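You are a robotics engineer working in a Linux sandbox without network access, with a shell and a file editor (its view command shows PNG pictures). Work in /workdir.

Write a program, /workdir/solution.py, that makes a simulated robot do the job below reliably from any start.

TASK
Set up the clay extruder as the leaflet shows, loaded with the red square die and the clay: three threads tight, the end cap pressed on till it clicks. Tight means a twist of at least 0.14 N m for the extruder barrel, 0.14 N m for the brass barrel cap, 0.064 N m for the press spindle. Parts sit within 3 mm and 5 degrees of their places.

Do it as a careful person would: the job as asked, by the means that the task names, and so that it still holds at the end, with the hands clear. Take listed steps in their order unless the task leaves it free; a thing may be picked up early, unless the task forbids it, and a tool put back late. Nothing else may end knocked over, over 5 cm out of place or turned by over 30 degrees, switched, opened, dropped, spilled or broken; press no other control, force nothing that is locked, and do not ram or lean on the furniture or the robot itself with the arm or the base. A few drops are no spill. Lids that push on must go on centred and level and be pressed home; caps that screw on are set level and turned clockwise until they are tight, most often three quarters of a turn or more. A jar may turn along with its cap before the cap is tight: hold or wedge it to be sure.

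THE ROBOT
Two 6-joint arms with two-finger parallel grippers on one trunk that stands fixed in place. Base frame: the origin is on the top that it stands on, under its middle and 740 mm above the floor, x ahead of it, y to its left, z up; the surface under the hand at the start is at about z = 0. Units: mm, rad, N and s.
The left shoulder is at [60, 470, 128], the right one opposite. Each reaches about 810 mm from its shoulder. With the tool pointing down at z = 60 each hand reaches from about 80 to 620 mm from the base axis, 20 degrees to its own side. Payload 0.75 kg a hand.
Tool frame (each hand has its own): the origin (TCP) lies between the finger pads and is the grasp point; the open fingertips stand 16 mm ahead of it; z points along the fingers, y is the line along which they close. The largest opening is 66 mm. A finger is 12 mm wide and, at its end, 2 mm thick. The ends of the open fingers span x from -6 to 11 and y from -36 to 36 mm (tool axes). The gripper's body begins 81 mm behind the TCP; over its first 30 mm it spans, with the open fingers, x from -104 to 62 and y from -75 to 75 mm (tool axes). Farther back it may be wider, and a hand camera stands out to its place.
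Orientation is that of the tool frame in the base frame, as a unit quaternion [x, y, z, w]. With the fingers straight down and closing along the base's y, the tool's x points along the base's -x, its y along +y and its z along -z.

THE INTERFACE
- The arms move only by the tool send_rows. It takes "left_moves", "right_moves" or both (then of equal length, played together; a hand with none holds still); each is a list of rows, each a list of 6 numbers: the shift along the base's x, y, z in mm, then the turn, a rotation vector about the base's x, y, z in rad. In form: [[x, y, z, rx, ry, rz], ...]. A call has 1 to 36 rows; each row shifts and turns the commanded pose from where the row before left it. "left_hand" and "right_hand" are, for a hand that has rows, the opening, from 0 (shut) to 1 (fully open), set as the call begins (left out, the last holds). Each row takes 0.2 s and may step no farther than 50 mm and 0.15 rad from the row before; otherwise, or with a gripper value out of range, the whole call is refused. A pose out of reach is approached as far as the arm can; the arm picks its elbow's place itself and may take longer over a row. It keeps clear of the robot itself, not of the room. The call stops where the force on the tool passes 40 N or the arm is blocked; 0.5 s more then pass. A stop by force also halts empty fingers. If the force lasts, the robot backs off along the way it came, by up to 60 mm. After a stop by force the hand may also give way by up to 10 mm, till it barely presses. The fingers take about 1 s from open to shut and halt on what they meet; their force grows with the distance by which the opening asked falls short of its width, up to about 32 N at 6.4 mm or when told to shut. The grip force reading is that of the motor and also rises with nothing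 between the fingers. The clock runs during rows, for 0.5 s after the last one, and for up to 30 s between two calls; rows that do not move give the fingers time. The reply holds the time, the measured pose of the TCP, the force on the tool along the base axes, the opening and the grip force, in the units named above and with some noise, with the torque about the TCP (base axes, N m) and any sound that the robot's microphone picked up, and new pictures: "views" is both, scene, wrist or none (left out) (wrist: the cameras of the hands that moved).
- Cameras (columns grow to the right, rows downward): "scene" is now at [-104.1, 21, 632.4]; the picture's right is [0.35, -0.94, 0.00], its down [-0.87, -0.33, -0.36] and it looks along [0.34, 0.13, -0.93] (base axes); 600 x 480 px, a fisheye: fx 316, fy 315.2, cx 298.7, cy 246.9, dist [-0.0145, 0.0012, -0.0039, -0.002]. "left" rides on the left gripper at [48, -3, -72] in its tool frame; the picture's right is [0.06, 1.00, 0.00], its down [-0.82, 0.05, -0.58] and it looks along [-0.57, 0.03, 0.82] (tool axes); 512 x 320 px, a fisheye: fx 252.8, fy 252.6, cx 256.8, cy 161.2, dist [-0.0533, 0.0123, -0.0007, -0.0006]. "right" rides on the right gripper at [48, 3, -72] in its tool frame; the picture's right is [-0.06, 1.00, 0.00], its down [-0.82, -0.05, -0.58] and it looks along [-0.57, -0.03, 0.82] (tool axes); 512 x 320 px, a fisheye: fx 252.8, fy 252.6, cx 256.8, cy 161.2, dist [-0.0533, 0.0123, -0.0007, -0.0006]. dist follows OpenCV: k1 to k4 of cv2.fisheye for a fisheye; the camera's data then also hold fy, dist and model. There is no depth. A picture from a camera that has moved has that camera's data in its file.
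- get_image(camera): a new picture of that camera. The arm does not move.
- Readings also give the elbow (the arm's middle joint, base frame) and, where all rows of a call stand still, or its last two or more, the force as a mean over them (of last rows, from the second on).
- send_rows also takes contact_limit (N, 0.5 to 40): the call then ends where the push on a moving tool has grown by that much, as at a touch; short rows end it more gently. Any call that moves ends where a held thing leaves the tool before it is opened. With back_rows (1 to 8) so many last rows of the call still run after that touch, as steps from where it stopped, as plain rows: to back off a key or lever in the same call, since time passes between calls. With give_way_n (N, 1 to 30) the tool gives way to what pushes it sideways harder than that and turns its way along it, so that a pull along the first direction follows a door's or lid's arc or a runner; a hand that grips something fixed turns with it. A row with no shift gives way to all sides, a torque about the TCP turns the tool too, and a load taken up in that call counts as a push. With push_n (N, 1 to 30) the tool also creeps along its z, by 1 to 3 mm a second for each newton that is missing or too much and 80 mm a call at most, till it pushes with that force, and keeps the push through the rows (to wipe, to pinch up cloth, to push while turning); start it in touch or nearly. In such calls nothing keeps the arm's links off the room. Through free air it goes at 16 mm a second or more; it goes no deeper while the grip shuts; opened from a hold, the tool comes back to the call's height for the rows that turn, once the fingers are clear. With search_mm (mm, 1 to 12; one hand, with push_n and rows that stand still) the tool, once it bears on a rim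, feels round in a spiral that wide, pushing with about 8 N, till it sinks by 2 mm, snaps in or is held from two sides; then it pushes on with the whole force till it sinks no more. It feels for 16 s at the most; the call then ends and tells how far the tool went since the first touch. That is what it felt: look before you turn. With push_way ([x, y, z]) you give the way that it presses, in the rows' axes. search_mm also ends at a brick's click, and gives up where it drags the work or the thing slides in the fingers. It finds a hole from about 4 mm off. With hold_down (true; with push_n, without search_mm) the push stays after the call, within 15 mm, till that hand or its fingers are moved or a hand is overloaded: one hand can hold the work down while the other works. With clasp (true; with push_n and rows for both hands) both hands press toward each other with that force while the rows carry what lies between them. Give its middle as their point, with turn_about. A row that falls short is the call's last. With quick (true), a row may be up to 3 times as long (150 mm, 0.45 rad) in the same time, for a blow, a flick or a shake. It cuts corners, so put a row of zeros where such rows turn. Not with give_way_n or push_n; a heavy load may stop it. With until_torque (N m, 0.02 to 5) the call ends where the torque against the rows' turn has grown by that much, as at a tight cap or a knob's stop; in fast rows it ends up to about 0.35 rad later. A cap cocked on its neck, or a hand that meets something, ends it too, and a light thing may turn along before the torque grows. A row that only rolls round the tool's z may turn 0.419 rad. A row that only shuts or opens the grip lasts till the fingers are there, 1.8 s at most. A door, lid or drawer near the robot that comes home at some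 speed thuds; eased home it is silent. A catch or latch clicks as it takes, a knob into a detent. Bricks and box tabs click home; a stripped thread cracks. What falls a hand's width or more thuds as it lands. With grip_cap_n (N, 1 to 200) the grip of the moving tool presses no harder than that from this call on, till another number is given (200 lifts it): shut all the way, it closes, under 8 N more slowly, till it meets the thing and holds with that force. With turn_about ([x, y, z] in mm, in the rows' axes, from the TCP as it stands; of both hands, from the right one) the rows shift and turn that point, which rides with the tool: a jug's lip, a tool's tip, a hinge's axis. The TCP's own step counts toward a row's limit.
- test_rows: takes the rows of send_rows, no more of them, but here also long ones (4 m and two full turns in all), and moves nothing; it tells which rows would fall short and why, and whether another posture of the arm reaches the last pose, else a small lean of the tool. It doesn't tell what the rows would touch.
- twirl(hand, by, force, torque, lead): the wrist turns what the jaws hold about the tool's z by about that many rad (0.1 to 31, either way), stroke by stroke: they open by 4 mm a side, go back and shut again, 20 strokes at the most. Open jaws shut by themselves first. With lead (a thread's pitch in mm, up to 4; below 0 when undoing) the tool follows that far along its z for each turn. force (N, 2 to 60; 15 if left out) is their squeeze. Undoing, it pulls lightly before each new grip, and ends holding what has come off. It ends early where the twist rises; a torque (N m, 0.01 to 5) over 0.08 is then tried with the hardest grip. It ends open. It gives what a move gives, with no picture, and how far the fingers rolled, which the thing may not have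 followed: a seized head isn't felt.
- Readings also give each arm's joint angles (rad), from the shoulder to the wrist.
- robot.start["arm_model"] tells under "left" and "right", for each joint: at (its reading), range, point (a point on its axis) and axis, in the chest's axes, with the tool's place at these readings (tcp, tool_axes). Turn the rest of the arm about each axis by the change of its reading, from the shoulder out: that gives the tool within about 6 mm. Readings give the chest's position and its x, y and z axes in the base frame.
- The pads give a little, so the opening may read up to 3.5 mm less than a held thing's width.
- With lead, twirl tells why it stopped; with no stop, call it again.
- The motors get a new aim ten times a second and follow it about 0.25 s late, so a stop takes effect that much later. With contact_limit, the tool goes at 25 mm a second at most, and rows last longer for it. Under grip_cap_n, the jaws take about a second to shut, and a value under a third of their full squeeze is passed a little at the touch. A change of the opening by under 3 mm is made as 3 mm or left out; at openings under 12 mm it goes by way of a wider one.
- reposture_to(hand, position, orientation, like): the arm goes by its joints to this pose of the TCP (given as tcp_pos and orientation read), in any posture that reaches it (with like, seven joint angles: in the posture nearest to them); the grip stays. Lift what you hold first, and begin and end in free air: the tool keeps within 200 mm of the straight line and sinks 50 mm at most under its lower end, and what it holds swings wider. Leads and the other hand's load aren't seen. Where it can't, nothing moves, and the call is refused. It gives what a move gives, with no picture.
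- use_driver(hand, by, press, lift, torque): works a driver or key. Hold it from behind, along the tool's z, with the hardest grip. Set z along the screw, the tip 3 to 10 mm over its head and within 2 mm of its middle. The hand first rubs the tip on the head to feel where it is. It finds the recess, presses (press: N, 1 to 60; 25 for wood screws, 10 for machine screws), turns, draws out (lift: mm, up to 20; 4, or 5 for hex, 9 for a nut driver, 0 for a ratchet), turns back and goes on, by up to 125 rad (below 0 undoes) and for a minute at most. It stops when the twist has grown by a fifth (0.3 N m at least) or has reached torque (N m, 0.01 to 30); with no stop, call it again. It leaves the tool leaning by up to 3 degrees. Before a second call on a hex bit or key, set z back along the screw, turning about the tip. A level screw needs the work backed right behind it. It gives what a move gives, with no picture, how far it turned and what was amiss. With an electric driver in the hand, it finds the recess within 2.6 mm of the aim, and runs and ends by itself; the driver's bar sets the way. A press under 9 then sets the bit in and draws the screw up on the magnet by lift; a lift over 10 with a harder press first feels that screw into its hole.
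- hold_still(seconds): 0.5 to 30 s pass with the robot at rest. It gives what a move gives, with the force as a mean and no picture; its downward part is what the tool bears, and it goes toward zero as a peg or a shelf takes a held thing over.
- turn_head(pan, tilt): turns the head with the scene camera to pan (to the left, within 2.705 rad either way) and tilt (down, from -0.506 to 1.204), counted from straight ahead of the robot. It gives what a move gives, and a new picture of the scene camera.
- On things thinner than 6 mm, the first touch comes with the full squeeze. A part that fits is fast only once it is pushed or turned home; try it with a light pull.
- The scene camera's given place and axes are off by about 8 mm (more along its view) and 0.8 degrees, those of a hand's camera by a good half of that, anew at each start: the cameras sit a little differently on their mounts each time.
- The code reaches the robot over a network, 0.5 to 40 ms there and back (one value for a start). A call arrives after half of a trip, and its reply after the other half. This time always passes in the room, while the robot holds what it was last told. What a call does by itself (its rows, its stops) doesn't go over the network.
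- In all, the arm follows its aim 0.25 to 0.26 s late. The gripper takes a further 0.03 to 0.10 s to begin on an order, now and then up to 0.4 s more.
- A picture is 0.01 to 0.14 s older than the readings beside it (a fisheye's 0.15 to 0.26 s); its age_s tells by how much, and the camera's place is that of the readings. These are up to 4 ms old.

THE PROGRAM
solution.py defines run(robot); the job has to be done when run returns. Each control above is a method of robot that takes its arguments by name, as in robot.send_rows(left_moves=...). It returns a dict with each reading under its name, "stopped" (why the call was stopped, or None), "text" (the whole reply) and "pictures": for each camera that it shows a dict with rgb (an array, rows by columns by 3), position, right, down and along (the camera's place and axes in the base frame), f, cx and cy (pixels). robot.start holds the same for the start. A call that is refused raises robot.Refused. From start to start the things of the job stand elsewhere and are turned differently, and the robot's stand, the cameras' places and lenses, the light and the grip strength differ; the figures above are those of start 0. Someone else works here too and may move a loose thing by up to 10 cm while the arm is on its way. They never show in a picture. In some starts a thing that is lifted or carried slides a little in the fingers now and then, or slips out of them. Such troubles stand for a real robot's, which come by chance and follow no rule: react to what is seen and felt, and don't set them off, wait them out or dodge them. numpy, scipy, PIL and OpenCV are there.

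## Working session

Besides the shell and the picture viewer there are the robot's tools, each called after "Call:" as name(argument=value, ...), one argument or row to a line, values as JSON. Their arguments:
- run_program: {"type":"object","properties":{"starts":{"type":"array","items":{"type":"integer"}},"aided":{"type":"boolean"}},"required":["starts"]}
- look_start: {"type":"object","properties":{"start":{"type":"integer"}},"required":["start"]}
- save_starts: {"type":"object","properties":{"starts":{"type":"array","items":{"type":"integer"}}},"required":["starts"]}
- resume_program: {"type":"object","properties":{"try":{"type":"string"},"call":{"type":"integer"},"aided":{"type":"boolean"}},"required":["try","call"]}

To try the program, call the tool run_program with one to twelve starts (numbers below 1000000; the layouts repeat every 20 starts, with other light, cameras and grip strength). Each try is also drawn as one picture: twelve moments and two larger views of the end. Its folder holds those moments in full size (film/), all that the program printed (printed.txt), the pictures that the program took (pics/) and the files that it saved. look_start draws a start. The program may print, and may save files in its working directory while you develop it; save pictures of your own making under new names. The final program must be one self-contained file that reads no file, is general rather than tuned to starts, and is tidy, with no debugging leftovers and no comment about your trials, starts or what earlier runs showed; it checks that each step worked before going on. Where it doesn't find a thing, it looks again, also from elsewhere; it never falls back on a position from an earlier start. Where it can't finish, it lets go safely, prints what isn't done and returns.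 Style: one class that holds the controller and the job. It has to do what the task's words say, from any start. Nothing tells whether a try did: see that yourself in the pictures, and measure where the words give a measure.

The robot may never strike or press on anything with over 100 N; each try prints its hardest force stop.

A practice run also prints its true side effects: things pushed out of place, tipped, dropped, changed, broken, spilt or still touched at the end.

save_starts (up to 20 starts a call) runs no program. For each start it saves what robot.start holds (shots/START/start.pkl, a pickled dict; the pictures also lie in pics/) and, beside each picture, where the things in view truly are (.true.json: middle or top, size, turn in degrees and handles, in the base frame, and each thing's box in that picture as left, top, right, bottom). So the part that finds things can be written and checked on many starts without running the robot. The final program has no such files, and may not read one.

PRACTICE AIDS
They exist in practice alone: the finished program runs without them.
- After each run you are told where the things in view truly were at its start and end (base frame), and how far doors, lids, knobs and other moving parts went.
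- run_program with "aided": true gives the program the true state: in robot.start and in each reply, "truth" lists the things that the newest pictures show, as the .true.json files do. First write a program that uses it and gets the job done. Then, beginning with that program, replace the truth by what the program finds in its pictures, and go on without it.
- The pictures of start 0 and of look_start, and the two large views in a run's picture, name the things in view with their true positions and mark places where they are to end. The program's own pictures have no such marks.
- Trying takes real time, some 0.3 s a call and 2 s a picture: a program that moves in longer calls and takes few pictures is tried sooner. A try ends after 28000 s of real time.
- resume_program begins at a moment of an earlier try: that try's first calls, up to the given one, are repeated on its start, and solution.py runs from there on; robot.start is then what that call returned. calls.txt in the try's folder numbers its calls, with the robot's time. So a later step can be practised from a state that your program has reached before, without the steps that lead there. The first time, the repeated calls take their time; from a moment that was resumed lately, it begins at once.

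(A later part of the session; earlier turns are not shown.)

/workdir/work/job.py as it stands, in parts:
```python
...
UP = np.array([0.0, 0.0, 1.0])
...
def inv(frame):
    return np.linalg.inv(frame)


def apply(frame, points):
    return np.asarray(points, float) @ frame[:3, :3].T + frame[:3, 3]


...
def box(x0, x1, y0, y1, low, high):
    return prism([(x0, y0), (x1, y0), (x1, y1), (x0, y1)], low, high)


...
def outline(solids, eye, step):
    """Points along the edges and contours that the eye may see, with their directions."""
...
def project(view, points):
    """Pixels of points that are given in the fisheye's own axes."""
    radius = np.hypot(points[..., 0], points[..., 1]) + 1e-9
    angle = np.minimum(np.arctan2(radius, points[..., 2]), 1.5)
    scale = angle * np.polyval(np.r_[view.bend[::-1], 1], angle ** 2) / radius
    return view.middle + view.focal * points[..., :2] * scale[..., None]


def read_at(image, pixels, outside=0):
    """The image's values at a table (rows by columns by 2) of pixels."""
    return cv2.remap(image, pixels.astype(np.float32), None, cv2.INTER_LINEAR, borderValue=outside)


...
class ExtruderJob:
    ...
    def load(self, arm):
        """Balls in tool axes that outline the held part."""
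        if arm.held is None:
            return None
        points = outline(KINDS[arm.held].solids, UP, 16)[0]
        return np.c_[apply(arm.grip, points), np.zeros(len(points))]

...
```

View /workdir/runs/027_start100/film.png

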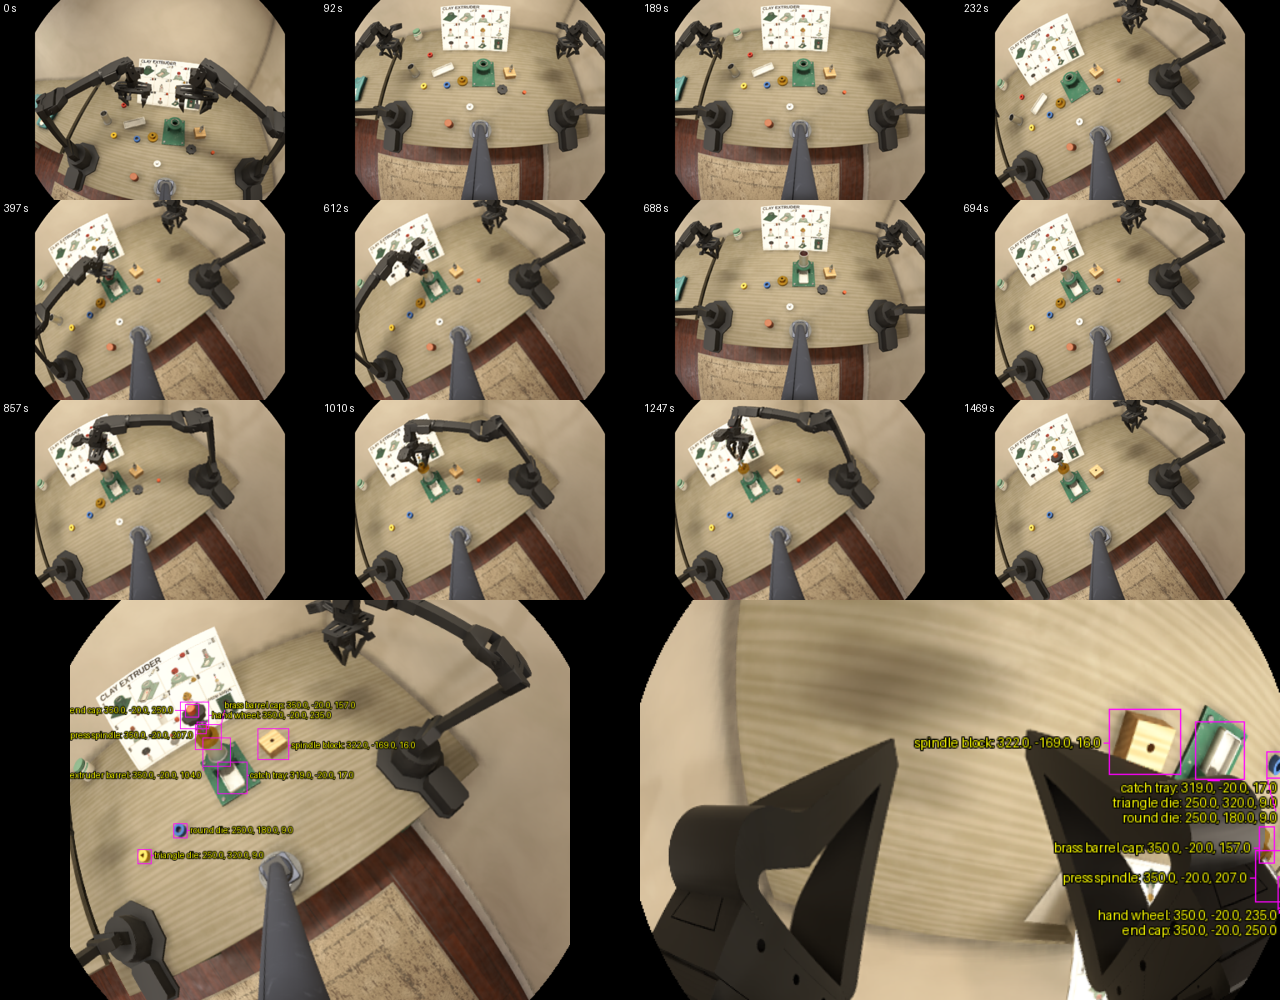

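```bash
cd /workdir/runs; /workdir/work/sm 027 105 107 108 109 110 111 | grep -v SLID | awk '/^==/{c=0} {k=$2 $3 $4; if(k==last){c++} else c=0; last=k; if(c<2) print}' | cut -c1-150
```

```text
== 105
[51] TOOK die right aside at [184.2 -41.9 -0. ] tilt 0.01 open 35.0 grip 18.6 ([172.0, -47.0, 9.0], 99.0, 0, [0.0, 18.0])
[66] LOWER die True 5 [-182.8 129. -1.2] open 34.6 grip 17.9
[84] TOOK tray left aside at [409.3 249.3 0. ] tilt 0.00 open 49.2 grip 21.4 ([398.0, 241.0, 9.0], -28.0, 0, [0.0, 18.0])
[96] LOWER tray True 5 [-241.3 243.8 -0.3] open 49.2 grip 22.5
[113] TOOK tray left fit at [121.4 177.1 0. ] tilt 0.27 open 48.8 grip 22.4 ([110.0, 174.0, 9.0], 15.0, 0, [0.0, 18.0])
[136] INSPECT tray [-2.5 0.8 -0. ] [ 0. 0.1 -0.1] truth ([320.0, -71.0, 17.0], 90.0, 0, [8.0, 26.0])
[151] TOOK tray left aside at [333.8 -65.9 8.2] tilt 0.39 open 48.8 grip 21.8 ([320.0, -71.0, 17.0], 91.0, 0, [8.0, 26.0])
[158] INSPECT tray [-2.3 1.1 0.1] [-0. -0. 0.2] truth ([320.0, -71.0, 17.0], 90.0, 0, [8.0, 26.0])
[173] TOOK tray left aside at [333.4 -65.8 8.1] tilt 0.39 open 48.8 grip 21.9 ([320.0, -71.0, 17.0], 90.0, 0, [8.0, 26.0])
[180] INSPECT tray [-2.5 0.8 0. ] [ 0. 0. -0.2] truth ([320.0, -71.0, 17.0], 90.0, 0, [8.0, 26.0])
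[193] TOOK tray left aside at [333.6 -65.8 8.2] tilt 0.39 open 48.8 grip 22.4 ([320.0, -71.0, 17.0], 90.0, 0, [8.0, 26.0])
[200] INSPECT tray [-1. 0.8 -0. ] [0. 0. 0.5] truth ([319.0, -71.0, 17.0], 91.0, 0, [8.0, 26.0])
[213] TOOK die left fit at [180.1 62.3 -0. ] tilt 0.39 open 34.3 grip 19.7 ([168.0, 60.0, 9.0], 96.0, 0, [0.0, 18.0])
[224] LOWER die True 3 [ 0.4 -1.8 59.6] open 34.3 grip 19.4
[228] INSPECT die [0.1 0.8 1.7] [-1.3 -0.4 0.5] truth ([350.0, -70.0, 69.0], 90.0, 0, [60.0, 78.0])
[228] SETBACK the barrel cannot be gripped where it stands < adv pick take take choose
[249] TOOK barrel right fit at [456.2 -78.8 -0. ] tilt 0.13 open 44.9 grip 32.3 ([443.0, -85.0, 44.0], 119.0, 0, [0.0, 88.0])
[259] LOWER barrel True 3 [ 0.8 0.1 66. ] open 44.9 grip 33.0
[307] TIGHT barrel open 46.2 grip 32.9
[311] INSPECT barrel [-0.2 0.1 1.2] [-0.2 -0.8 -1.9] truth ([350.0, -70.0, 104.0], -150.0, 0, [60.0, 148.0])
[319] SETBACK the clay is not where it was < adv pick take take examine
[343] TOOK clay left fit at [415.3 126.1 -0. ] tilt 0.53 open 35.0 grip 6.9 ([403.0, 119.0, 25.0], 86.0, 0, [0.0, 50.0])
[355] LOWER clay True 4 [ 0.6 -1.6 114.5] open 35.0 grip 7.2
[359] INSPECT clay [ 0.1 0.1 -0.6] [-0.1 0.1 -0. ] truth ([351.0, -69.0, 103.0], 65.0, 0, [78.0, 128.0])
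[375] TOOK piston right aside at [ 247.6 -311.7 -0. ] tilt 0.01 open 12.5 grip 19.6 ([234.0, -317.0, 16.0], 39.0, 0, [0.0, 32.0])
[390] LOWER piston True 8 [-242.7 129.4 0.3] open 12.5 grip 19.8
[412] TOOK piston right fit at [119.8 63.2 0. ] tilt 0.01 open 12.5 grip 19.3 ([107.0, 60.0, 16.0], 77.0, 0, [0.0, 32.0])
[421] LOWER piston True 2 [ -0.2 0.1 128. ] open 12.5 grip 19.5
[425] INSPECT piston [ 0.4 -0.3 -0.8] [-0. 1.2 0.1] truth ([350.0, -69.0, 144.0], 76.0, 0, [128.0, 160.0])
[439] TOOK cap right fit at [ 169.9 -166.6 0. ] tilt 0.00 open 31.7 grip 33.7 ([156.0, -170.0, 18.0], -123.0, 0, [0.0, 36.0])
[457] LOWER cap True 9 [ 0.6 -0.3 145.6] open 31.7 grip 32.9
[509] TIGHT cap open 30.7 grip 33.1
[513] INSPECT cap [-0.3 0.1 -0.3] [-0.5 -0.5 -0.3] truth ([350.0, -70.0, 157.0], -78.0, 0, [139.0, 175.0])
[517] SETBACK the spindle is not where it was < adv pick take take examine
[540] TOOK spindle right fit at [ 351.5 -188.2 6. ] tilt 0.13 open 20.5 grip 32.9 ([337.0, -193.0, 51.0], -64.0, 1, [6.0, 95.0])
[553] LOWER spindle True 4 [ 0.1 0.6 174.4] open 20.5 grip 32.6
[623] TIGHT spindle open 20.8 grip 33.7
[627] INSPECT spindle [-0. -0.2 -0.1] [-0. -0.5 1.9] truth ([350.0, -70.0, 207.0], -15.0, 0, [162.0, 251.0])
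[642] TOOK wheel right fit at [ 288.8 -404.3 0. ] tilt 0.26 open 57.1 grip 18.3 ([274.0, -409.0, 7.0], -162.0, 0, [0.0, 14.0])
[651] LOWER wheel True 2 [ -0.3 -0.6 228.7] open 57.1 grip 17.9
[655] INSPECT wheel [-0.1 0. -0. ] [ -0.5 -0.6 -14.7] truth ([350.0, -70.0, 235.0], -133.0, 0, [228.0, 242.0])
[669] TOOK wheel right aside at [363.9 -65. 228.3] tilt 0.26 open 57.1 grip 18.2 ([350.0, -70.0, 235.0], -133.0, 0, [228.0, 242.0])
[672] LOWER wheel True 3 [ -0.2 -0.5 228.4] open 57.1 grip 18.6
[676] INSPECT wheel [-0.3 -0.1 -0.1] [ 0.4 -0.5 0.7] truth ([350.0, -70.0, 235.0], -133.0, 0, [228.0, 242.0])
[692] TOOK end cap left aside at [468.8 54.1 -0. ] tilt 0.13 open 19.1 grip 22.4 ([457.0, 46.0, 8.0], -168.0, 0, [0.0, 15.0])
[704] LOWER end cap True 2 [-242.2 184.2 -0.8] open 19.1 grip 22.6
[726] TOOK end cap left aside at [120.9 117.8 0. ] tilt 0.01 open 19.1 grip 22.9 ([109.0, 115.0, 8.0], 145.0, 0, [0.0, 15.0])
[742] LOWER end cap True 8 [-183.9 5.4 -0.7] open 19.1 grip 22.6
[762] TOOK end cap left aside at [179.8 -60.1 0. ] tilt 0.01 open 19.1 grip 22.1 ([166.0, -63.0, 8.0], 160.0, 0, [0.0, 15.0])
[777] LOWER end cap True 5 [ 56.9 182.2 -0.5] open 19.1 grip 22.5
[792] TOOK end cap left aside at [421.2 116.7 0. ] tilt 0.00 open 19.1 grip 22.6 ([408.0, 110.0, 8.0], -170.0, 0, [0.0, 15.0])
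[806] LOWER end cap True 6 [-182.5 5.6 -0.7] open 19.1 grip 22.0
[827] TOOK end cap left aside at [181.4 -60. 0. ] tilt 0.01 open 19.1 grip 22.7 ([168.0, -64.0, 8.0], 160.0, 0, [0.0, 15.0])
[838] LOWER end cap True 5 [-241.5 184. -0.3] open 19.1 grip 22.3
[859] TOOK end cap left aside at [121.9 118.2 0. ] tilt 0.00 open 19.1 grip 22.5 ([110.0, 114.0, 8.0], 144.0, 0, [0.0, 15.0])
[873] LOWER end cap True 4 [-40.4 143.2 0.9] open 19.1 grip 22.0
[890] TOOK end cap left aside at [322.4 79.2 0. ] tilt 0.00 open 19.1 grip 22.5 ([310.0, 73.0, 8.0], -172.0, 0, [0.0, 15.0])
[902] LOWER end cap True 5 [-242.4 183.6 -0.5] open 19.1 grip 21.9
[917] TOOK end cap left aside at [118.8 117.1 -0. ] tilt 0.00 open 19.1 grip 22.1 ([106.0, 113.0, 8.0], 142.0, 0, [0.0, 15.0])
[926] LOWER end cap True 2 [-42. 143.9 0.2] open 19.1 grip 22.5
[945] TOOK end cap left aside at [321.2 78.6 0. ] tilt 0.00 open 18.8 grip 22.5 ([309.0, 72.0, 8.0], -173.0, 0, [0.0, 15.0])
[955] LOWER end cap True 3 [-243. 185.9 -0.1] open 18.8 grip 22.5
[970] TOOK end cap left aside at [119.7 120.2 0. ] tilt 0.00 open 18.8 grip 22.0 ([108.0, 117.0, 8.0], 141.0, 0, [0.0, 15.0])
[981] LOWER end cap True 5 [-41.9 142.5 -0.4] open 18.8 grip 22.5
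[1002] TOOK end cap left aside at [321.5 77.6 0. ] tilt 0.00 open 18.8 grip 22.4 ([309.0, 71.0, 8.0], -175.0, 0, [0.0, 15.0])
[1011] LOWER end cap True 2 [-243. 185.1 -0.7] open 18.8 grip 21.8
[1027] TOOK end cap left aside at [119.9 119.2 -0. ] tilt 0.00 open 18.8 grip 22.5 ([108.0, 115.0, 8.0], 139.0, 0, [0.0, 15.0])
[1041] LOWER end cap True 7 [-184.3 5.2 -0.2] open 18.8 grip 22.4
[1061] TOOK end cap left aside at [179.9 -60.4 0. ] tilt 0.00 open 18.8 grip 22.7 ([166.0, -64.0, 8.0], 154.0, 0, [0.0, 15.0])
[1072] LOWER end cap True 4 [-184. 124. 0.3] open 18.8 grip 22.3
[1089] TOOK end cap left aside at [179.6 58.2 -0. ] tilt 0.01 open 18.8 grip 22.6 ([168.0, 54.0, 8.0], 152.0, 0, [0.0, 15.0])
[1105] LOWER end cap True 9 [ 17.7 144.4 0.3] open 18.8 grip 22.4
== 107
[51] TOOK tray right fit at [179.4 63.7 0. ] tilt 0.00 open 49.0 grip 22.7 ([173.0, 62.0, 9.0], -178.0, 0, [0.0, 18.0])
[53] STOP send_rows stopped in row 1 (right hand): the held thing left the tool
[55] SETBACK the tray is not seen in the fingers < adv bring carry check_grip check_grip
[75] TOOK tray left fit at [177. 59.1 -0. ] tilt 0.00 open 49.0 grip 22.5 ([171.0, 57.0, 9.0], -178.0, 0, [0.0, 18.0])
[94] INSPECT tray [ 2.6 -0.8 -0. ] [-0. -0. 0.6] truth ([320.0, -21.0, 17.0], -90.0, 0, [8.0, 26.0])
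[110] TOOK tray left aside at [325.2 -21.1 8. ] tilt 0.00 open 49.0 grip 21.9 ([320.0, -21.0, 17.0], -90.0, 0, [8.0, 26.0])
[117] INSPECT tray [2.7 0.2 0. ] [ 0. -0. -0.] truth ([320.0, -20.0, 17.0], -90.0, 0, [8.0, 26.0])
[131] TOOK tray left aside at [325.4 -19.9 8. ] tilt 0.00 open 49.0 grip 23.3 ([320.0, -20.0, 17.0], -90.0, 0, [8.0, 26.0])
[138] INSPECT tray [ 2. -0.7 0.1] [ 0. -0.1 0.5] truth ([320.0, -21.0, 17.0], -90.0, 0, [8.0, 26.0])
[154] TOOK tray left aside at [324.7 -20.9 8.1] tilt 0.00 open 49.0 grip 22.3 ([320.0, -21.0, 17.0], -88.0, 0, [8.0, 26.0])
[161] INSPECT tray [ 2.5 -1. 0. ] [ 0. -0.1 0.9] truth ([320.0, -21.0, 17.0], -89.0, 0, [8.0, 26.0])
[177] TOOK tray left aside at [325. -21.2 8.1] tilt 0.00 open 49.0 grip 22.5 ([320.0, -21.0, 17.0], -89.0, 0, [8.0, 26.0])
[184] INSPECT tray [ 2. -0.8 0. ] [ 0. -0. 0.5] truth ([320.0, -21.0, 17.0], -90.0, 0, [8.0, 26.0])
[200] TOOK tray left aside at [324.7 -21. 8. ] tilt 0.01 open 49.0 grip 22.4 ([320.0, -21.0, 17.0], -88.0, 0, [8.0, 26.0])
[207] INSPECT tray [ 2.4 -1.1 0. ] [ 0. -0. 0.8] truth ([320.0, -21.0, 17.0], -89.0, 0, [8.0, 26.0])
[221] TOOK tray left aside at [325. -21.2 8.1] tilt 0.01 open 49.0 grip 22.4 ([320.0, -21.0, 17.0], -89.0, 0, [8.0, 26.0])
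[228] INSPECT tray [ 2. -0.4 0. ] [-0. -0. -0.2] truth ([320.0, -21.0, 17.0], -90.0, 0, [8.0, 26.0])
[243] TOOK tray left aside at [324.5 -20.6 8.1] tilt 0.01 open 49.0 grip 22.2 ([320.0, -21.0, 17.0], -90.0, 0, [8.0, 26.0])
[250] INSPECT tray [ 1.7 -0.7 0. ] [ 0. -0.1 0.4] truth ([319.0, -21.0, 17.0], -90.0, 0, [8.0, 26.0])
[258] SETBACK the die is not where it was < adv pick take take examine
[280] TOOK die left fit at [365.7 379.1 -0. ] tilt 0.26 open 34.2 grip 18.8 ([357.0, 379.0, 9.0], 25.0, 0, [0.0, 18.0])
[301] LOWER die True 10 [ 0.8 -0.8 60. ] open 34.2 grip 19.5
[305] INSPECT die [-0.2 0.4 2.2] [-1.1 -0.8 0.5] truth ([351.0, -20.0, 69.0], 1.0, 0, [60.0, 78.0])
[321] TOOK die left aside at [354.9 -19.9 61.6] tilt 0.27 open 34.2 grip 18.9 ([350.0, -21.0, 69.0], 1.0, 0, [60.0, 78.0])
[330] LOWER die True 9 [ 0.6 0.5 61. ] open 34.2 grip 19.4
[334] INSPECT die [0.3 0.4 2.3] [-1.1 -0.1 0.2] truth ([351.0, -21.0, 69.0], 0.0, 0, [60.0, 78.0])
[350] TOOK die left aside at [355. -19.9 62. ] tilt 0.28 open 34.2 grip 18.2 ([350.0, -21.0, 69.0], 1.0, 0, [60.0, 78.0])
[361] LOWER die True 11 [ 0.9 0. 61.3] open 34.2 grip 19.0
[365] INSPECT die [-0.1 0.4 2.6] [-0.6 -0.4 -0.1] truth ([350.0, -21.0, 69.0], 0.0, 0, [60.0, 78.0])
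[378] TOOK die left aside at [354.7 -20.1 62. ] tilt 0.27 open 35.3 grip 19.1 ([350.0, -21.0, 69.0], 0.0, 0, [60.0, 78.0])
[382] LOWER die True 4 [ 0.5 -1.7 59. ] open 35.3 grip 19.5
[386] INSPECT die [-0.2 0.2 2.2] [-0.7 -0.6 1.5] truth ([351.0, -21.0, 69.0], 1.0, 0, [60.0, 78.0])
[405] TOOK die left aside at [354.9 -20.2 62. ] tilt 0.27 open 35.3 grip 19.2 ([350.0, -21.0, 69.0], 0.0, 0, [60.0, 78.0])
[410] LOWER die True 5 [ 0.7 0.1 61.9] open 35.3 grip 18.9
[414] INSPECT die [-0.6 0.4 2.1] [-1. -1. 0.5] truth ([350.0, -21.0, 69.0], 0.0, 0, [60.0, 78.0])
[429] TOOK die left aside at [354.4 -19.9 61.8] tilt 0.27 open 33.8 grip 18.8 ([350.0, -21.0, 69.0], 0.0, 0, [60.0, 78.0])
[435] LOWER die True 6 [-0.5 1.2 62.1] open 33.8 grip 19.2
[439] INSPECT die [-0.3 0.8 2. ] [-1.4 -0.4 0.3] truth ([350.0, -20.0, 69.0], 0.0, 0, [60.0, 78.0])
[457] TOOK die left aside at [354.9 -19.2 61.7] tilt 0.27 open 34.2 grip 19.1 ([350.0, -19.0, 69.0], 2.0, 0, [60.0, 78.0])
[461] LOWER die True 4 [ 0.4 0.1 61.6] open 34.2 grip 19.0
[465] INSPECT die [0.7 0.1 1.8] [-0.5 1. -1.6] truth ([350.0, -21.0, 69.0], -1.0, 0, [60.0, 78.0])
[482] TOOK barrel left fit at [320.4 100.8 -0. ] tilt 0.25 open 45.0 grip 32.5 ([314.0, 99.0, 44.0], -104.0, 0, [0.0, 88.0])
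[497] LOWER barrel True 8 [-1.1 0.8 66.1] open 45.0 grip 32.9
[559] TIGHT barrel open 45.0 grip 31.8
[563] INSPECT barrel [-0.2 -0. 1.8] [ 0.1 -1.2 -0.1] truth ([350.0, -20.0, 104.0], -75.0, 0, [60.0, 148.0])
[578] TOOK clay left fit at [403.6 125.9 -0. ] tilt 0.39 open 34.9 grip 6.7 ([397.0, 125.0, 25.0], -157.0, 0, [0.0, 50.0])
[590] LOWER clay True 3 [ 0.7 -1.4 113.6] open 34.9 grip 6.6
[594] INSPECT clay [ 0. 0.1 -1.3] [-0.4 0.1 -0.3] truth ([350.0, -20.0, 103.0], -173.0, 0, [78.0, 128.0])
[610] TOOK piston left fit at [ 189.2 -126.6 0. ] tilt 0.39 open 12.6 grip 19.9 ([187.0, -129.0, 16.0], -165.0, 0, [0.0, 32.0])
[621] LOWER piston True 2 [ 1.3 -1.5 132.1] open 12.6 grip 19.3
[625] INSPECT piston [-0.4 -0.2 -1.2] [-0.5 -0.6 -0.1] truth ([350.0, -20.0, 144.0], -156.0, 0, [128.0, 160.0])
[639] TOOK cap left fit at [ 63.3 -161.1 0. ] tilt 0.52 open 30.6 grip 32.5 ([60.0, -165.0, 18.0], -163.0, 0, [0.0, 36.0])
[648] LOWER cap True 2 [ 1.4 -0.3 145.1] open 30.6 grip 33.5
[717] TIGHT cap open 31.0 grip 33.2
[721] INSPECT cap [ 0.1 -0.1 -0.1] [-0.1 -0.3 0.2] truth ([350.0, -20.0, 157.0], -99.0, 0, [139.0, 175.0])
[736] TOOK spindle right aside at [ 399.1 -168.2 6. ] tilt 0.00 open 20.5 grip 33.1 ([396.0, -167.0, 51.0], -88.0, 1, [6.0, 95.0])
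[749] LOWER spindle True 5 [ 48.8 -144.7 6.6] open 20.5 grip 32.8
[764] TOOK spindle right fit at [ 398.9 -168.7 6. ] tilt 0.38 open 20.2 grip 32.8 ([397.0, -164.0, 51.0], -87.0, 5, [5.0, 96.0])
[773] LOWER spindle True 2 [ -0.6 0.9 174. ] open 20.2 grip 33.2
[777] SOUND heard: thud thud
[780] SETBACK the fingers did not close on the spindle < adv install screw screw regrip close_on
[796] SETBACK the spindle is not seen on the extruder < take_stock inspect
[842] SETBACK the spindle is not seen on the extruder < adv inspect
== 108
[53] TOOK tray left aside at [279.3 214.9 0. ] tilt 0.00 open 49.0 grip 22.7 ([272.0, 224.0, 9.0], -17.0, 0, [0.0, 18.0])
[64] LOWER tray True 5 [ 44.8 210.5 0.2] open 49.0 grip 21.6
[82] TOOK tray left fit at [302.8 278.1 0. ] tilt 0.01 open 49.0 grip 22.1 ([296.0, 288.0, 9.0], 45.0, 0, [0.0, 18.0])
[100] INSPECT tray [-2.2 0.1 0. ] [0. 0.1 0.2] truth ([220.0, 80.0, 17.0], 90.0, 0, [8.0, 26.0])
[115] TOOK tray left aside at [227.2 67.7 8. ] tilt 0.00 open 49.0 grip 21.6 ([220.0, 79.0, 17.0], 90.0, 0, [8.0, 26.0])
[122] INSPECT tray [-2.2 0.8 -0. ] [-0. 0.1 0.9] truth ([220.0, 79.0, 17.0], 91.0, 0, [8.0, 26.0])
[136] TOOK tray left aside at [227.2 66.6 8.1] tilt 0.00 open 49.0 grip 22.0 ([220.0, 79.0, 17.0], 91.0, 0, [8.0, 26.0])
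[143] INSPECT tray [-2.7 0.8 0. ] [ 0. 0. -0.4] truth ([220.0, 79.0, 17.0], 90.0, 0, [8.0, 26.0])
[157] TOOK tray left aside at [227.7 67. 8.1] tilt 0.00 open 49.0 grip 21.7 ([220.0, 79.0, 17.0], 90.0, 0, [8.0, 26.0])
[164] INSPECT tray [-2.3 0. -0. ] [ 0. 0. -0.1] truth ([220.0, 80.0, 17.0], 90.0, 0, [8.0, 26.0])
[178] TOOK tray left aside at [227.4 67.4 8.1] tilt 0.01 open 49.0 grip 21.8 ([220.0, 79.0, 17.0], 90.0, 0, [8.0, 26.0])
[185] INSPECT tray [-2.4 0. -0. ] [0. 0.1 0.7] truth ([220.0, 80.0, 17.0], 91.0, 0, [8.0, 26.0])
[200] TOOK tray left aside at [227.2 67.5 8. ] tilt 0.00 open 49.0 grip 22.8 ([220.0, 80.0, 17.0], 90.0, 0, [8.0, 26.0])
[207] INSPECT tray [-1.6 -0.4 0. ] [ 0. 0.1 -0.3] truth ([219.0, 80.0, 17.0], 89.0, 0, [8.0, 26.0])
[217] SETBACK the die cannot be gripped where it stands < adv pick take take choose
[234] SETBACK the die cannot be gripped where it stands < adv pick take take choose
== 109
[54] TOOK cap right aside at [101.8 53.5 0. ] tilt 0.00 open 31.4 grip 22.8 ([112.0, 46.0, 18.0], 95.0, 0, [0.0, 36.0])
[65] LOWER cap True 5 [ -32.1 -358. -0.4] open 31.1 grip 22.5
[81] TOOK tray left fit at [347.6 207.3 0. ] tilt 0.00 open 48.8 grip 23.1 ([359.0, 196.0, 9.0], -113.0, 0, [0.0, 18.0])
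[101] INSPECT tray [ 0.8 0.4 -0. ] [-0. -0.1 0.2] truth ([269.0, 30.0, 17.0], -90.0, 0, [8.0, 26.0])
[113] TOOK die left fit at [241.8 434. 0. ] tilt 0.00 open 34.0 grip 18.5 ([255.0, 424.0, 9.0], 168.0, 0, [0.0, 18.0])
[126] LOWER die True 5 [ 0.4 -1.4 60.2] open 34.4 grip 18.1
[130] INSPECT die [-0. -0.4 3.3] [ 0.1 -1. -0.9] truth ([300.0, 29.0, 69.0], 90.0, 0, [60.0, 78.0])
[144] TOOK die left aside at [289.5 39.9 62.8] tilt 0.01 open 34.0 grip 18.1 ([299.0, 29.0, 69.0], 90.0, 0, [60.0, 78.0])
[149] LOWER die False 5 [ 0.2 1.6 64.5] open 34.0 grip 18.3
[149] SETBACK the die does not go in < adv install
[152] STOP send_rows stopped in row 7 (left hand): the held thing left the tool
[152] SETBACK the left arm was stopped: stopped in row 7 (left hand): the held thing left the tool
[164] SETBACK the die is not where it was < adv pick take take examine
[179] SETBACK the die is not where it was < adv pick take take examine
[222] STOP send_rows stopped in row 8 (right hand): the arm was blocked (upper arm on something outside)
[222] SETBACK the right arm was stopped: stopped in row 8 (right hand): the arm was blocked (upper arm on something outside)
[236] SETBACK the die is not where it was < adv pick take take examine
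[279] STOP send_rows stopped in row 8 (right hand): the arm was blocked (upper arm on something outside)
[279] SETBACK the right arm was stopped: stopped in row 8 (right hand): the arm was blocked (upper arm on something outside)
[323] STOP send_rows stopped in row 9 (right hand): the arm was blocked (upper arm on something outside)
[323] SETBACK the right arm was stopped: stopped in row 9 (right hand): the arm was blocked (upper arm on something outside)
[367] STOP send_rows stopped in row 8 (right hand): the arm was blocked (upper arm on something outside)
[367] SETBACK the right arm was stopped: stopped in row 8 (right hand): the arm was blocked (upper arm on something outside)
[411] STOP send_rows stopped in row 9 (right hand): the arm was blocked (upper arm on something outside)
[411] SETBACK the right arm was stopped: stopped in row 9 (right hand): the arm was blocked (upper arm on something outside)
[455] STOP send_rows stopped in row 9 (right hand): the arm was blocked (upper arm on something outside)
[455] SETBACK the right arm was stopped: stopped in row 9 (right hand): the arm was blocked (upper arm on something outside)
[499] STOP send_rows stopped in row 9 (right hand): the arm was blocked (upper arm on something outside)
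[499] SETBACK the right arm was stopped: stopped in row 9 (right hand): the arm was blocked (upper arm on something outside)
[543] STOP send_rows stopped in row 8 (right hand): the arm was blocked (upper arm on something outside)
[543] SETBACK the right arm was stopped: stopped in row 8 (right hand): the arm was blocked (upper arm on something outside)
== 110
[52] TOOK end cap right aside at [167.5 -9.9 0. ] tilt 0.00 open 18.9 grip 23.5 ([167.0, -21.0, 8.0], -100.0, 0, [0.0, 15.0])
[66] LOWER end cap False 6 [ 92.1 -236.7 1.6] open 18.9 grip 23.0
[66] SETBACK the end cap does not go down < adv set_aside
[76] LOWER end cap True 2 [-169.8 -100.6 -0.7] open 18.9 grip 23.3
[90] SETBACK the tray is not where it was < adv pick take take examine
[101] SETBACK the tray is not where it was < adv pick take take examine
[139] TOOK tray right fit at [434.3 -35. 0. ] tilt 0.00 open 49.1 grip 22.6 ([433.0, -43.0, 9.0], 164.0, 0, [0.0, 18.0])
[156] INSPECT tray [0.8 0.4 0.1] [ 0. -0. -0.2] truth ([319.0, 30.0, 17.0], 90.0, 0, [8.0, 26.0])
[169] TOOK die left aside at [160.4 255.9 0. ] tilt 0.00 open 35.1 grip 18.0 ([161.0, 245.0, 9.0], -97.0, 0, [0.0, 18.0])
[178] LOWER die True 3 [-189.9 77.9 0.2] open 35.1 grip 17.9
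[195] TOOK die left fit at [161.7 119.4 0. ] tilt 0.01 open 35.1 grip 17.9 ([161.0, 108.0, 9.0], -106.0, 0, [0.0, 18.0])
[206] LOWER die True 4 [ 0.1 -0.5 61.8] open 35.1 grip 18.4
[210] INSPECT die [-0.1 0.4 1.6] [-0.8 -1.1 -0.3] truth ([350.0, 30.0, 69.0], -90.0, 0, [60.0, 78.0])
[223] TOOK barrel left fit at [298.3 170. 0. ] tilt 0.00 open 45.1 grip 23.1 ([298.0, 159.0, 44.0], -73.0, 0, [0.0, 88.0])
[242] LOWER barrel False 12 [ 2.2 -5.5 69.6] open 45.1 grip 22.8
[242] SETBACK the barrel does not go in < adv install
[254] LOWER barrel True 2 [-0.8 -0.5 66.9] open 45.1 grip 22.6
[301] TIGHT barrel open 45.4 grip 22.9
[305] INSPECT barrel [-0.3 0. 1.7] [-0.3 -0.7 -1.4] truth ([350.0, 30.0, 104.0], 12.0, 0, [60.0, 148.0])
[319] TOOK clay left fit at [438. 252.5 -0. ] tilt 0.13 open 34.8 grip 6.1 ([437.0, 241.0, 25.0], 41.0, 0, [0.0, 50.0])
[322] STOP send_rows stopped in row 7 (left hand): the held thing left the tool
[322] SETBACK the left arm was stopped: stopped in row 7 (left hand): the held thing left the tool
[343] TOOK clay left fit at [426.5 229. 0. ] tilt 0.13 open 35.1 grip 4.5 ([426.0, 218.0, 25.0], 41.0, 0, [0.0, 50.0])
[356] LOWER clay True 4 [ 0.9 -1.2 112.5] open 35.0 grip 5.4
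[360] INSPECT clay [-0.2 -0. -2.7] [ 0.1 -0.6 0.1] truth ([350.0, 31.0, 103.0], 23.0, 0, [78.0, 128.0])
[374] SETBACK the fingers did not close on the clay < adv take take close_on
[389] SETBACK the clay is not seen on the extruder < take_stock inspect
[432] STOP send_rows stopped in row 8 (right hand): the arm was blocked (upper arm on something outside)
[432] SETBACK the right arm was stopped: stopped in row 8 (right hand): the arm was blocked (upper arm on something outside)
[476] STOP send_rows stopped in row 9 (right hand): the arm was blocked (upper arm on something outside)
[476] SETBACK the right arm was stopped: stopped in row 9 (right hand): the arm was blocked (upper arm on something outside)
[520] STOP send_rows stopped in row 9 (right hand): the arm was blocked (upper arm on something outside)
[520] SETBACK the right arm was stopped: stopped in row 9 (right hand): the arm was blocked (upper arm on something outside)
[564] STOP send_rows stopped in row 8 (right hand): the arm was blocked (upper arm on something outside)
[564] SETBACK the right arm was stopped: stopped in row 8 (right hand): the arm was blocked (upper arm on something outside)
[608] STOP send_rows stopped in row 9 (right hand): the arm was blocked (upper arm on something outside)
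[608] SETBACK the right arm was stopped: stopped in row 9 (right hand): the arm was blocked (upper arm on something outside)
[652] STOP send_rows stopped in row 9 (right hand): the arm was blocked (upper arm on something outside)
[652] SETBACK the right arm was stopped: stopped in row 9 (right hand): the arm was blocked (upper arm on something outside)
[696] STOP send_rows stopped in row 8 (right hand): the arm was blocked (upper arm on something outside)
[696] SETBACK the right arm was stopped: stopped in row 8 (right hand): the arm was blocked (upper arm on something outside)
[740] STOP send_rows stopped in row 9 (right hand): the arm was blocked (upper arm on something outside)
[740] SETBACK the right arm was stopped: stopped in row 9 (right hand): the arm was blocked (upper arm on something outside)
[784] STOP send_rows stopped in row 9 (right hand): the arm was blocked (upper arm on something outside)
[784] SETBACK the right arm was stopped: stopped in row 9 (right hand): the arm was blocked (upper arm on something outside)
[828] STOP send_rows stopped in row 8 (right hand): the arm was blocked (upper arm on something outside)
[828] SETBACK the right arm was stopped: stopped in row 8 (right hand): the arm was blocked (upper arm on something outside)
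== 111
[45] SETBACK the tray is not where it was < adv pick take take examine
[69] TOOK tray left fit at [373.5 237.9 0. ] tilt 0.00 open 48.9 grip 22.0 ([352.0, 241.0, 9.0], 29.0, 0, [0.0, 18.0])
[93] INSPECT tray [ 1.2 -0. 0. ] [-0. -0.1 0.3] truth ([220.0, 80.0, 17.0], 90.0, 0, [8.0, 26.0])
[106] TOOK die left fit at [ -4.9 238.4 -0. ] tilt 0.01 open 35.1 grip 18.7 ([-23.0, 240.0, 9.0], 99.0, 0, [0.0, 18.0])
[116] LOWER die True 3 [-0.2 0.4 61.7] open 34.9 grip 18.4
[120] INSPECT die [-0.4 0.4 1.3] [-0.8 -0.7 -6. ] truth ([249.0, 80.0, 69.0], 85.0, 0, [60.0, 78.0])
[137] TOOK die left aside at [267.8 78. 62. ] tilt 0.01 open 35.1 grip 19.0 ([250.0, 81.0, 69.0], 84.0, 0, [60.0, 78.0])
[142] LOWER die True 5 [-0.3 -0.6 61.2] open 35.1 grip 19.3
[146] INSPECT die [ 0.4 -0. 2.4] [ 0. -0.5 -0.2] truth ([251.0, 80.0, 69.0], 90.0, 0, [60.0, 78.0])
[163] TOOK die left aside at [269.7 78. 62. ] tilt 0.01 open 34.0 grip 19.1 ([251.0, 80.0, 69.0], 90.0, 0, [60.0, 78.0])
[167] LOWER die True 4 [-0.2 0.9 62.6] open 34.0 grip 19.2
[171] INSPECT die [-0.6 0.5 2.4] [-0.7 -0.8 -0.3] truth ([250.0, 80.0, 69.0], 90.0, 0, [60.0, 78.0])
[186] TOOK die left aside at [268.5 78.2 61.9] tilt 0.01 open 34.0 grip 18.2 ([250.0, 80.0, 69.0], 90.0, 0, [60.0, 78.0])
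[194] LOWER die True 8 [-0.2 0.1 61.8] open 34.0 grip 18.2
[198] INSPECT die [-0.2 -0.2 2.9] [-0.4 -0.4 1.5] truth ([251.0, 79.0, 69.0], 91.0, 0, [60.0, 78.0])
[213] TOOK die left aside at [269.6 77.5 62.2] tilt 0.01 open 34.0 grip 18.5 ([251.0, 79.0, 69.0], 90.0, 0, [60.0, 78.0])
[219] LOWER die True 6 [ 0.4 -0.9 60.9] open 34.2 grip 19.2
[223] INSPECT die [0.3 0.2 2.4] [-0.6 -0. -0.6] truth ([250.0, 79.0, 69.0], 90.0, 0, [60.0, 78.0])
[235] TOOK die left aside at [269.3 77.4 61.6] tilt 0.01 open 35.1 grip 19.1 ([250.0, 79.0, 69.0], 90.0, 0, [60.0, 78.0])
[237] LOWER die True 2 [ 0.5 -0.1 61.2] open 35.1 grip 19.5
[241] INSPECT die [-0.3 0.3 2.7] [-0.3 -0.5 -1.3] truth ([250.0, 80.0, 69.0], 89.0, 0, [60.0, 78.0])
[253] TOOK die left aside at [268.9 77.8 61.8] tilt 0.01 open 35.1 grip 19.5 ([250.0, 80.0, 69.0], 89.0, 0, [60.0, 78.0])
[261] LOWER die True 8 [-0.6 0. 61.7] open 35.1 grip 18.9
[265] INSPECT die [-0.2 -0.1 2.6] [-0.3 -0.3 -0.3] truth ([250.0, 79.0, 69.0], 89.0, 0, [60.0, 78.0])
[278] TOOK die left aside at [269.2 77.3 62. ] tilt 0.01 open 35.1 grip 19.2 ([251.0, 79.0, 69.0], 89.0, 0, [60.0, 78.0])
[281] LOWER die True 3 [-0.5 -0.4 62.5] open 35.1 grip 19.1
[285] INSPECT die [-0.5 0.9 2.2] [-1.1 -0.9 -0.5] truth ([250.0, 81.0, 69.0], 89.0, 0, [60.0, 78.0])
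[302] TOOK die left aside at [269.2 78.9 61.3] tilt 0.02 open 34.0 grip 19.3 ([250.0, 81.0, 69.0], 90.0, 0, [60.0, 78.0])
[304] LOWER die True 2 [ 0.1 -0.1 61.2] open 34.0 grip 19.4
[308] INSPECT die [0. 0.3 0.2] [-0.7 -0.6 -0.2] truth ([250.0, 81.0, 69.0], 89.0, 0, [60.0, 78.0])
[325] TOOK barrel left fit at [381.5 71.9 0. ] tilt 0.00 open 46.2 grip 32.9 ([362.0, 75.0, 44.0], 175.0, 0, [0.0, 88.0])
[338] LOWER barrel True 5 [-0.5 -0.2 66.5] open 45.8 grip 31.9
[383] TIGHT barrel open 46.4 grip 33.0
[387] INSPECT barrel [-0.1 -0. 1.9] [-0.1 -0.6 0.4] truth ([250.0, 80.0, 104.0], -113.0, 0, [60.0, 148.0])
[400] TOOK barrel left aside at [269.2 77.7 62.1] tilt 0.01 open 44.9 grip 32.6 ([250.0, 80.0, 104.0], -113.0, 0, [60.0, 148.0])
[409] LOWER barrel True 9 [ 0. 0.9 65.1] open 44.9 grip 33.1
[410] STOP send_rows stopped in row 3 (left hand): the torque grew by the amount asked
[419] TIGHT barrel open 44.9 grip 28.5
[423] INSPECT barrel [-0.3 -0. 2.7] [ 0.1 -0.7 1.2] truth ([250.0, 80.0, 104.0], -113.0, 0, [60.0, 148.0])
[436] TOOK barrel left aside at [269.1 77.6 61.8] tilt 0.01 open 46.4 grip 32.7 ([250.0, 80.0, 104.0], -113.0, 0, [60.0, 148.0])
[445] LOWER barrel True 9 [ 0.4 -1.5 66.9] open 46.4 grip 32.5
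[446] STOP send_rows stopped in row 5 (left hand): the torque grew by the amount asked
[456] TIGHT barrel open 44.9 grip 28.6
[460] INSPECT barrel [-0.2 -0.1 2.8] [ 0. -0.8 0.9] truth ([250.0, 80.0, 104.0], -113.0, 0, [60.0, 148.0])
[475] TOOK barrel left aside at [269.1 77.6 61.9] tilt 0.01 open 46.4 grip 32.5 ([250.0, 80.0, 104.0], -113.0, 0, [60.0, 148.0])
[484] LOWER barrel True 9 [ 0.9 -1.1 66.8] open 46.4 grip 32.6
[485] STOP send_rows stopped in row 5 (left hand): the torque grew by the amount asked
[495] TIGHT barrel open 45.1 grip 28.3
[499] INSPECT barrel [-0.3 0. 2.8] [ 0.1 -0.7 1. ] truth ([250.0, 80.0, 104.0], -113.0, 0, [60.0, 148.0])
[513] TOOK barrel left aside at [269.1 77.6 60.6] tilt 0.00 open 46.4 grip 32.8 ([250.0, 80.0, 104.0], -113.0, 0, [60.0, 148.0])
[525] LOWER barrel False 12 [ 1.8 -3.1 70.8] open 46.4 grip 33.0
[525] SETBACK the barrel does not go in < adv install
[528] STOP send_rows stopped in row 3 (left hand): the force on the tool passed its limit at 40 N (the readings are from after the stop)
[528] SETBACK the left arm was stopped: stopped in row 3 (left hand): the force on the tool passed its limit at 40 N (the readings are from after the 
[533] STOP send_rows stopped in row 11 (left hand): the held thing left the tool
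[533] SETBACK the left arm was stopped: stopped in row 11 (left hand): the held thing left the tool
[545] SETBACK the barrel cannot be gripped where it stands < adv pick take take choose
[551] SETBACK the barrel cannot be gripped where it stands < adv pick take take choose
```

```bash
cd /workdir/runs; grep -B3 "SETBACK the tray is not" 027_start104/log.txt | grep -E "measure" | head -5; grep -B3 "SETBACK the tray is not" 027_start100/log.txt | grep measure; grep -B3 "SETBACK the tray is not" 027_start103/log.txt | grep measure;  grep -B3 "SETBACK the tray is not" 027_start110/log.txt | grep measure; grep -B3 "SETBACK the tray is not" 027_start111/log.txt | grep measure; grep -B3 "SETBACK the tray is not" 027_start106/log.txt | grep measure; grep -E "go . slide" 027_start100/log.txt | head -8
```

```text
[73]  fit 73_2 measure found 0.43 seen 246 odd 0.3 moved [-0.1 -1.2 -0.1] [-0.  -0.  -1.1]
[86]  fit 86_2 measure found 0.46 seen 249 odd 0.3 moved [-0.8 -1.2 -0.2] [-0. -0.  0.]
[101]  fit 101_2 measure found 0.48 seen 254 odd 0.6 moved [-4.5  0.5 -0.1] [-0. -0. -1.]
[116]  fit 116_2 measure found 0.48 seen 251 odd 0.6 moved [-4.7  0.7 -0.1] [-0. -0. -1.]
[129]  fit 129_2 measure found 0.49 seen 247 odd 0.3 moved [-0.9 -0.1 -0. ] [-0.  -0.  -1.5]
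[44]  fit 44_2 measure found 0.49 seen 251 odd 0.6 moved [-0.7  4.1 -0.1] [ 0.  -0.  -1.6]
[92]  fit 92_2 measure found 0.37 seen 190 odd 2.3 moved [-9.2  0.2 -0. ] [ 0.  -0.   0.6]
[114]  fit 114_2 measure found 0.48 seen 252 odd 0.2 moved [-1.1  0.1 -0. ] [-0.  -0.   0.4]
[47]  fit 47_2 measure found 0.01 seen 252 odd 0.4 moved [ 0.4  0.9 -0. ] [ 0.  -0.   1.4]
[58]  fit 58_2 measure found 0.48 seen 247 odd 0.4 moved [ 1.2  2.5 -0.3] [ 0.  -0.   0.8]
[73]  fit 73_2 measure found 0.46 seen 304 odd 0.4 moved [ 0.3  1.  -0.1] [-0.  -0.   0.9]
[90]  fit 90_2 measure found 0.49 seen 298 odd 0.5 moved [-0.4 -0.2  0.2] [-0.   0.   0.2]
[101]  fit 101_2 measure found 0.50 seen 254 odd 0.2 moved [-0.2  1.4 -0.1] [ 0.  -0.   0.3]
[116]  fit 116_2 measure found 0.48 seen 299 odd 0.8 moved [-0.2 -1.7  0.2] [-0.   0.   0.9]
[45]  fit 45_2 measure found 0.50 seen 250 odd 0.5 moved [ 0.1 -3.6 -0.2] [-0.   0.  -0.9]
[44]  fit 44_2 measure found 0.42 seen 238 odd 0.6 moved [-0.2 -3.2 -0.2] [-0.   0.  -1.9]
[158]   go l slide 5 at [225.9 -23.5  40.2] err [-0.5 -0.4  0.3] dq [-2 -1  3  3  3 -2]
[159]   go l slide 8 at [245.  -23.8  38.9] err [ 0.5 -0.8  0. ] dq [ 1  1 -2 -1 -7  0]
[160]   go l slide 17 at [292.5 -23.3  39.4] err [-0.4 -0.6  0.4] dq [ 0  4 -5 -2 -7  1]
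[161]   go l slide 4 at [292.4 -23.4  35.9] err [ 0.  -0.7  3. ] dq [ 1  2  6 -5  7 -2]
[186]   go l slide 2 at [291.4 -21.8  36. ] err [-0.8  0.6 -2.5] dq [-1 -3 -3  2  0 -2]
[187]   go l slide 2 at [292.1 -22.7  36.2] err [-0.1 -0.3 -2.2] dq [-1 -2 -4  1 -7  1]
[188]   go l slide 4 at [291.9 -22.5  35.5] err [ 0.2 -0.1  3.1] dq [0 5 2 0 4 0]
[205]   go l slide 2 at [293.1 -22.2  34.9] err [-0.3  0.3 -3. ] dq [  1  -1  -9  -4 -10   4]
```

View /workdir/start0/pics/000_scene.png

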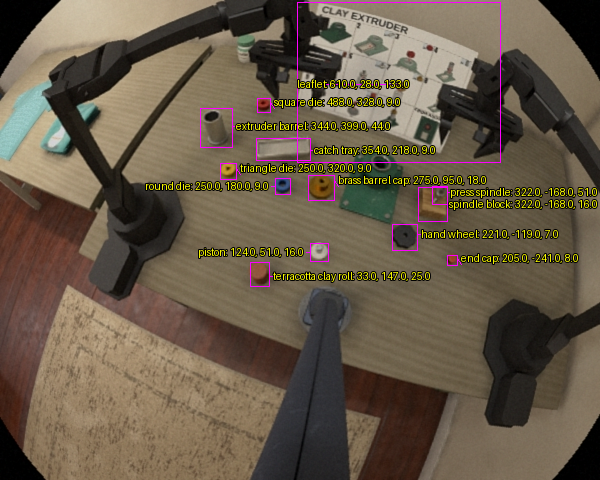

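```bash
cd /workdir/work; python - <<'EOF'
import cv2,numpy as np
ims=[]
for d,n in (('104','0073_2'),('100','0044_2'),('110','0090_2'),('100','0165_2')):
    im=cv2.imread(f'/workdir/runs/027_start{d}/o{n}.jpg'); ims.append(im[40:520,180:840])
cv2.imwrite('a.png',np.vstack([np.hstack(ims[:2]),np.hstack(ims[2:])]))
EOF
```

```text
(no output)
```

View /workdir/work/a.png

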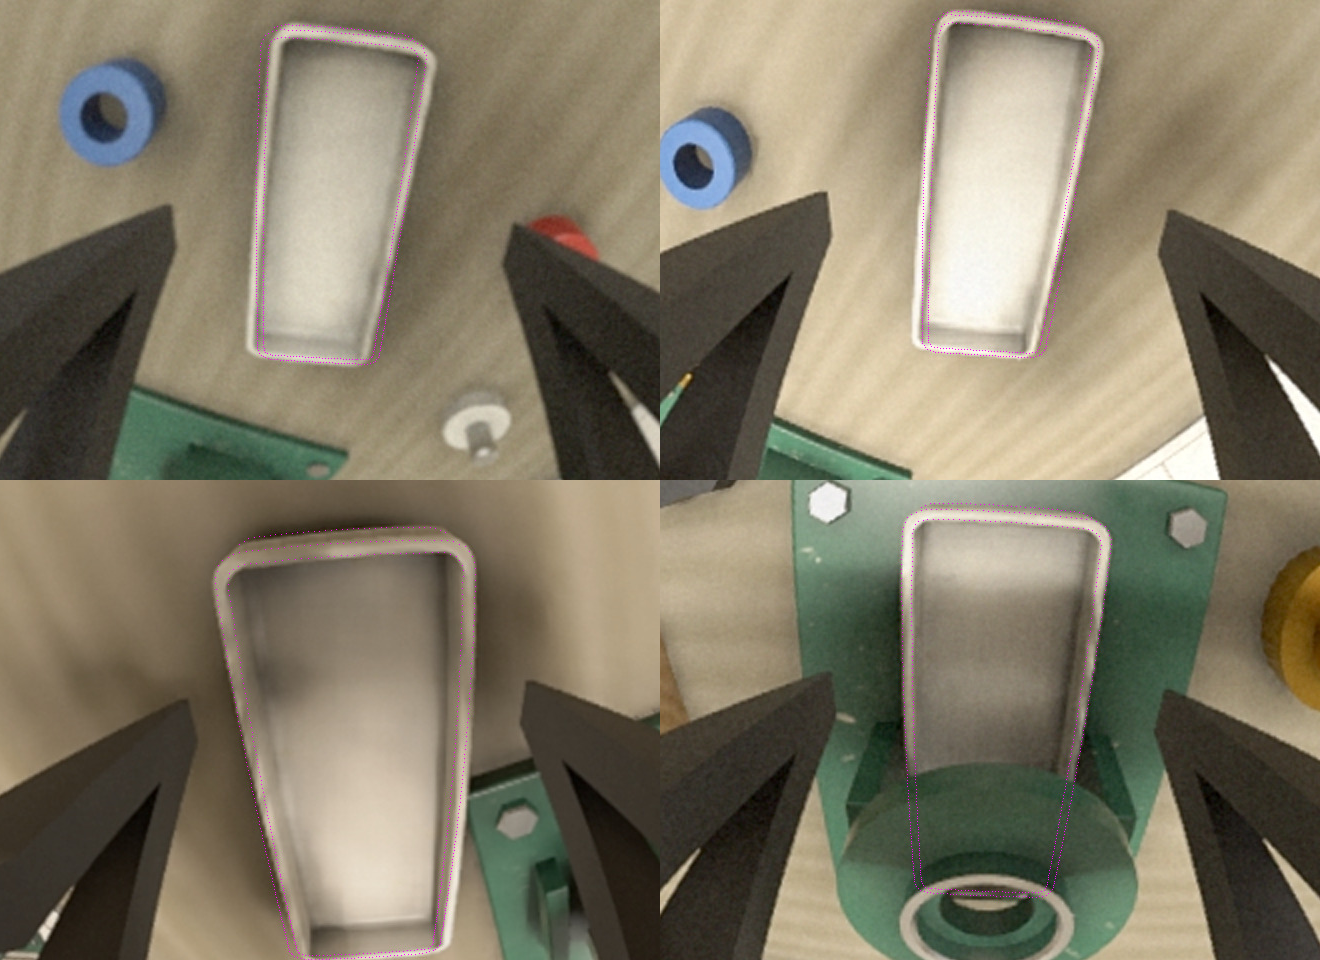

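```bash
cd /workdir/work; export OMP_NUM_THREADS=1 OPENBLAS_NUM_THREADS=1; python - <<'EOF'
import pickle,glob,numpy as np,cv2
from job import *
c=[]
for f in glob.glob('/workdir/runs/027_start1*/f00[0-9]*_1.pkl'):
    d=pickle.load(open(f,'rb'))
    if d['who']!='sight_stand' or d['found']<0.6: continue
    eye=inv(d['frame'])[:3,3]
    c.append((eye[0],eye,f))
c.sort(key=lambda x:-x[0])
for x in c[:8]: print(x[1].round(),x[2])
ims=[]
for x in c[:6]:
    d=pickle.load(open(x[2],'rb')); v=Record(focal=d['focal'],middle=d['middle'],bend=d['bend'])
    # virtual pinhole view centred on the back wall
    eye=x[1]; tgt=np.array([30,0,15.]); z=(tgt-eye)/norm(tgt-eye); r=np.cross(z,UP); r/=norm(r); dn=np.cross(z,r)
    g=np.linspace(-55,55,440); P=tgt+g[None,:,None]*r+g[:,None,None]*dn
    im=read_at(d['rgb'],project(v,apply(d['frame'],P)))[:,:,::-1].copy()
    im=(255*(im/255.)**.7).astype(np.uint8)
    for p in outline([box(35,41,-20,20,8,26)],eye,2)[0]:
        q=eye+(p-eye)*norm(tgt-eye)/((p-eye)@z)-tgt; u,w=int((q@r+55)*4),int((q@dn+55)*4)
        if 0<=u<440 and 0<=w<440: im[w,u]=(255,0,255)
    ims.append(im)
cv2.imwrite('a.png',np.vstack([np.hstack(ims[:3]),np.hstack(ims[3:])]))
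EOF
```

```text
[209.  99. 211.] /workdir/runs/027_start111/f0023_1.pkl
[200. -91. 209.] /workdir/runs/027_start106/f0035_1.pkl
[ 173. -161.  212.] /workdir/runs/027_start111/f0038_1.pkl
[172.  66. 186.] /workdir/runs/027_start108/f0023_1.pkl
[148.  99. 189.] /workdir/runs/027_start109/f0023_1.pkl
[ 140. -145.  187.] /workdir/runs/027_start108/f0036_1.pkl
[120. 172. 188.] /workdir/runs/027_start102/f0020_1.pkl
[111. 315. 178.] /workdir/runs/027_start106/f0055_1.pkl
```

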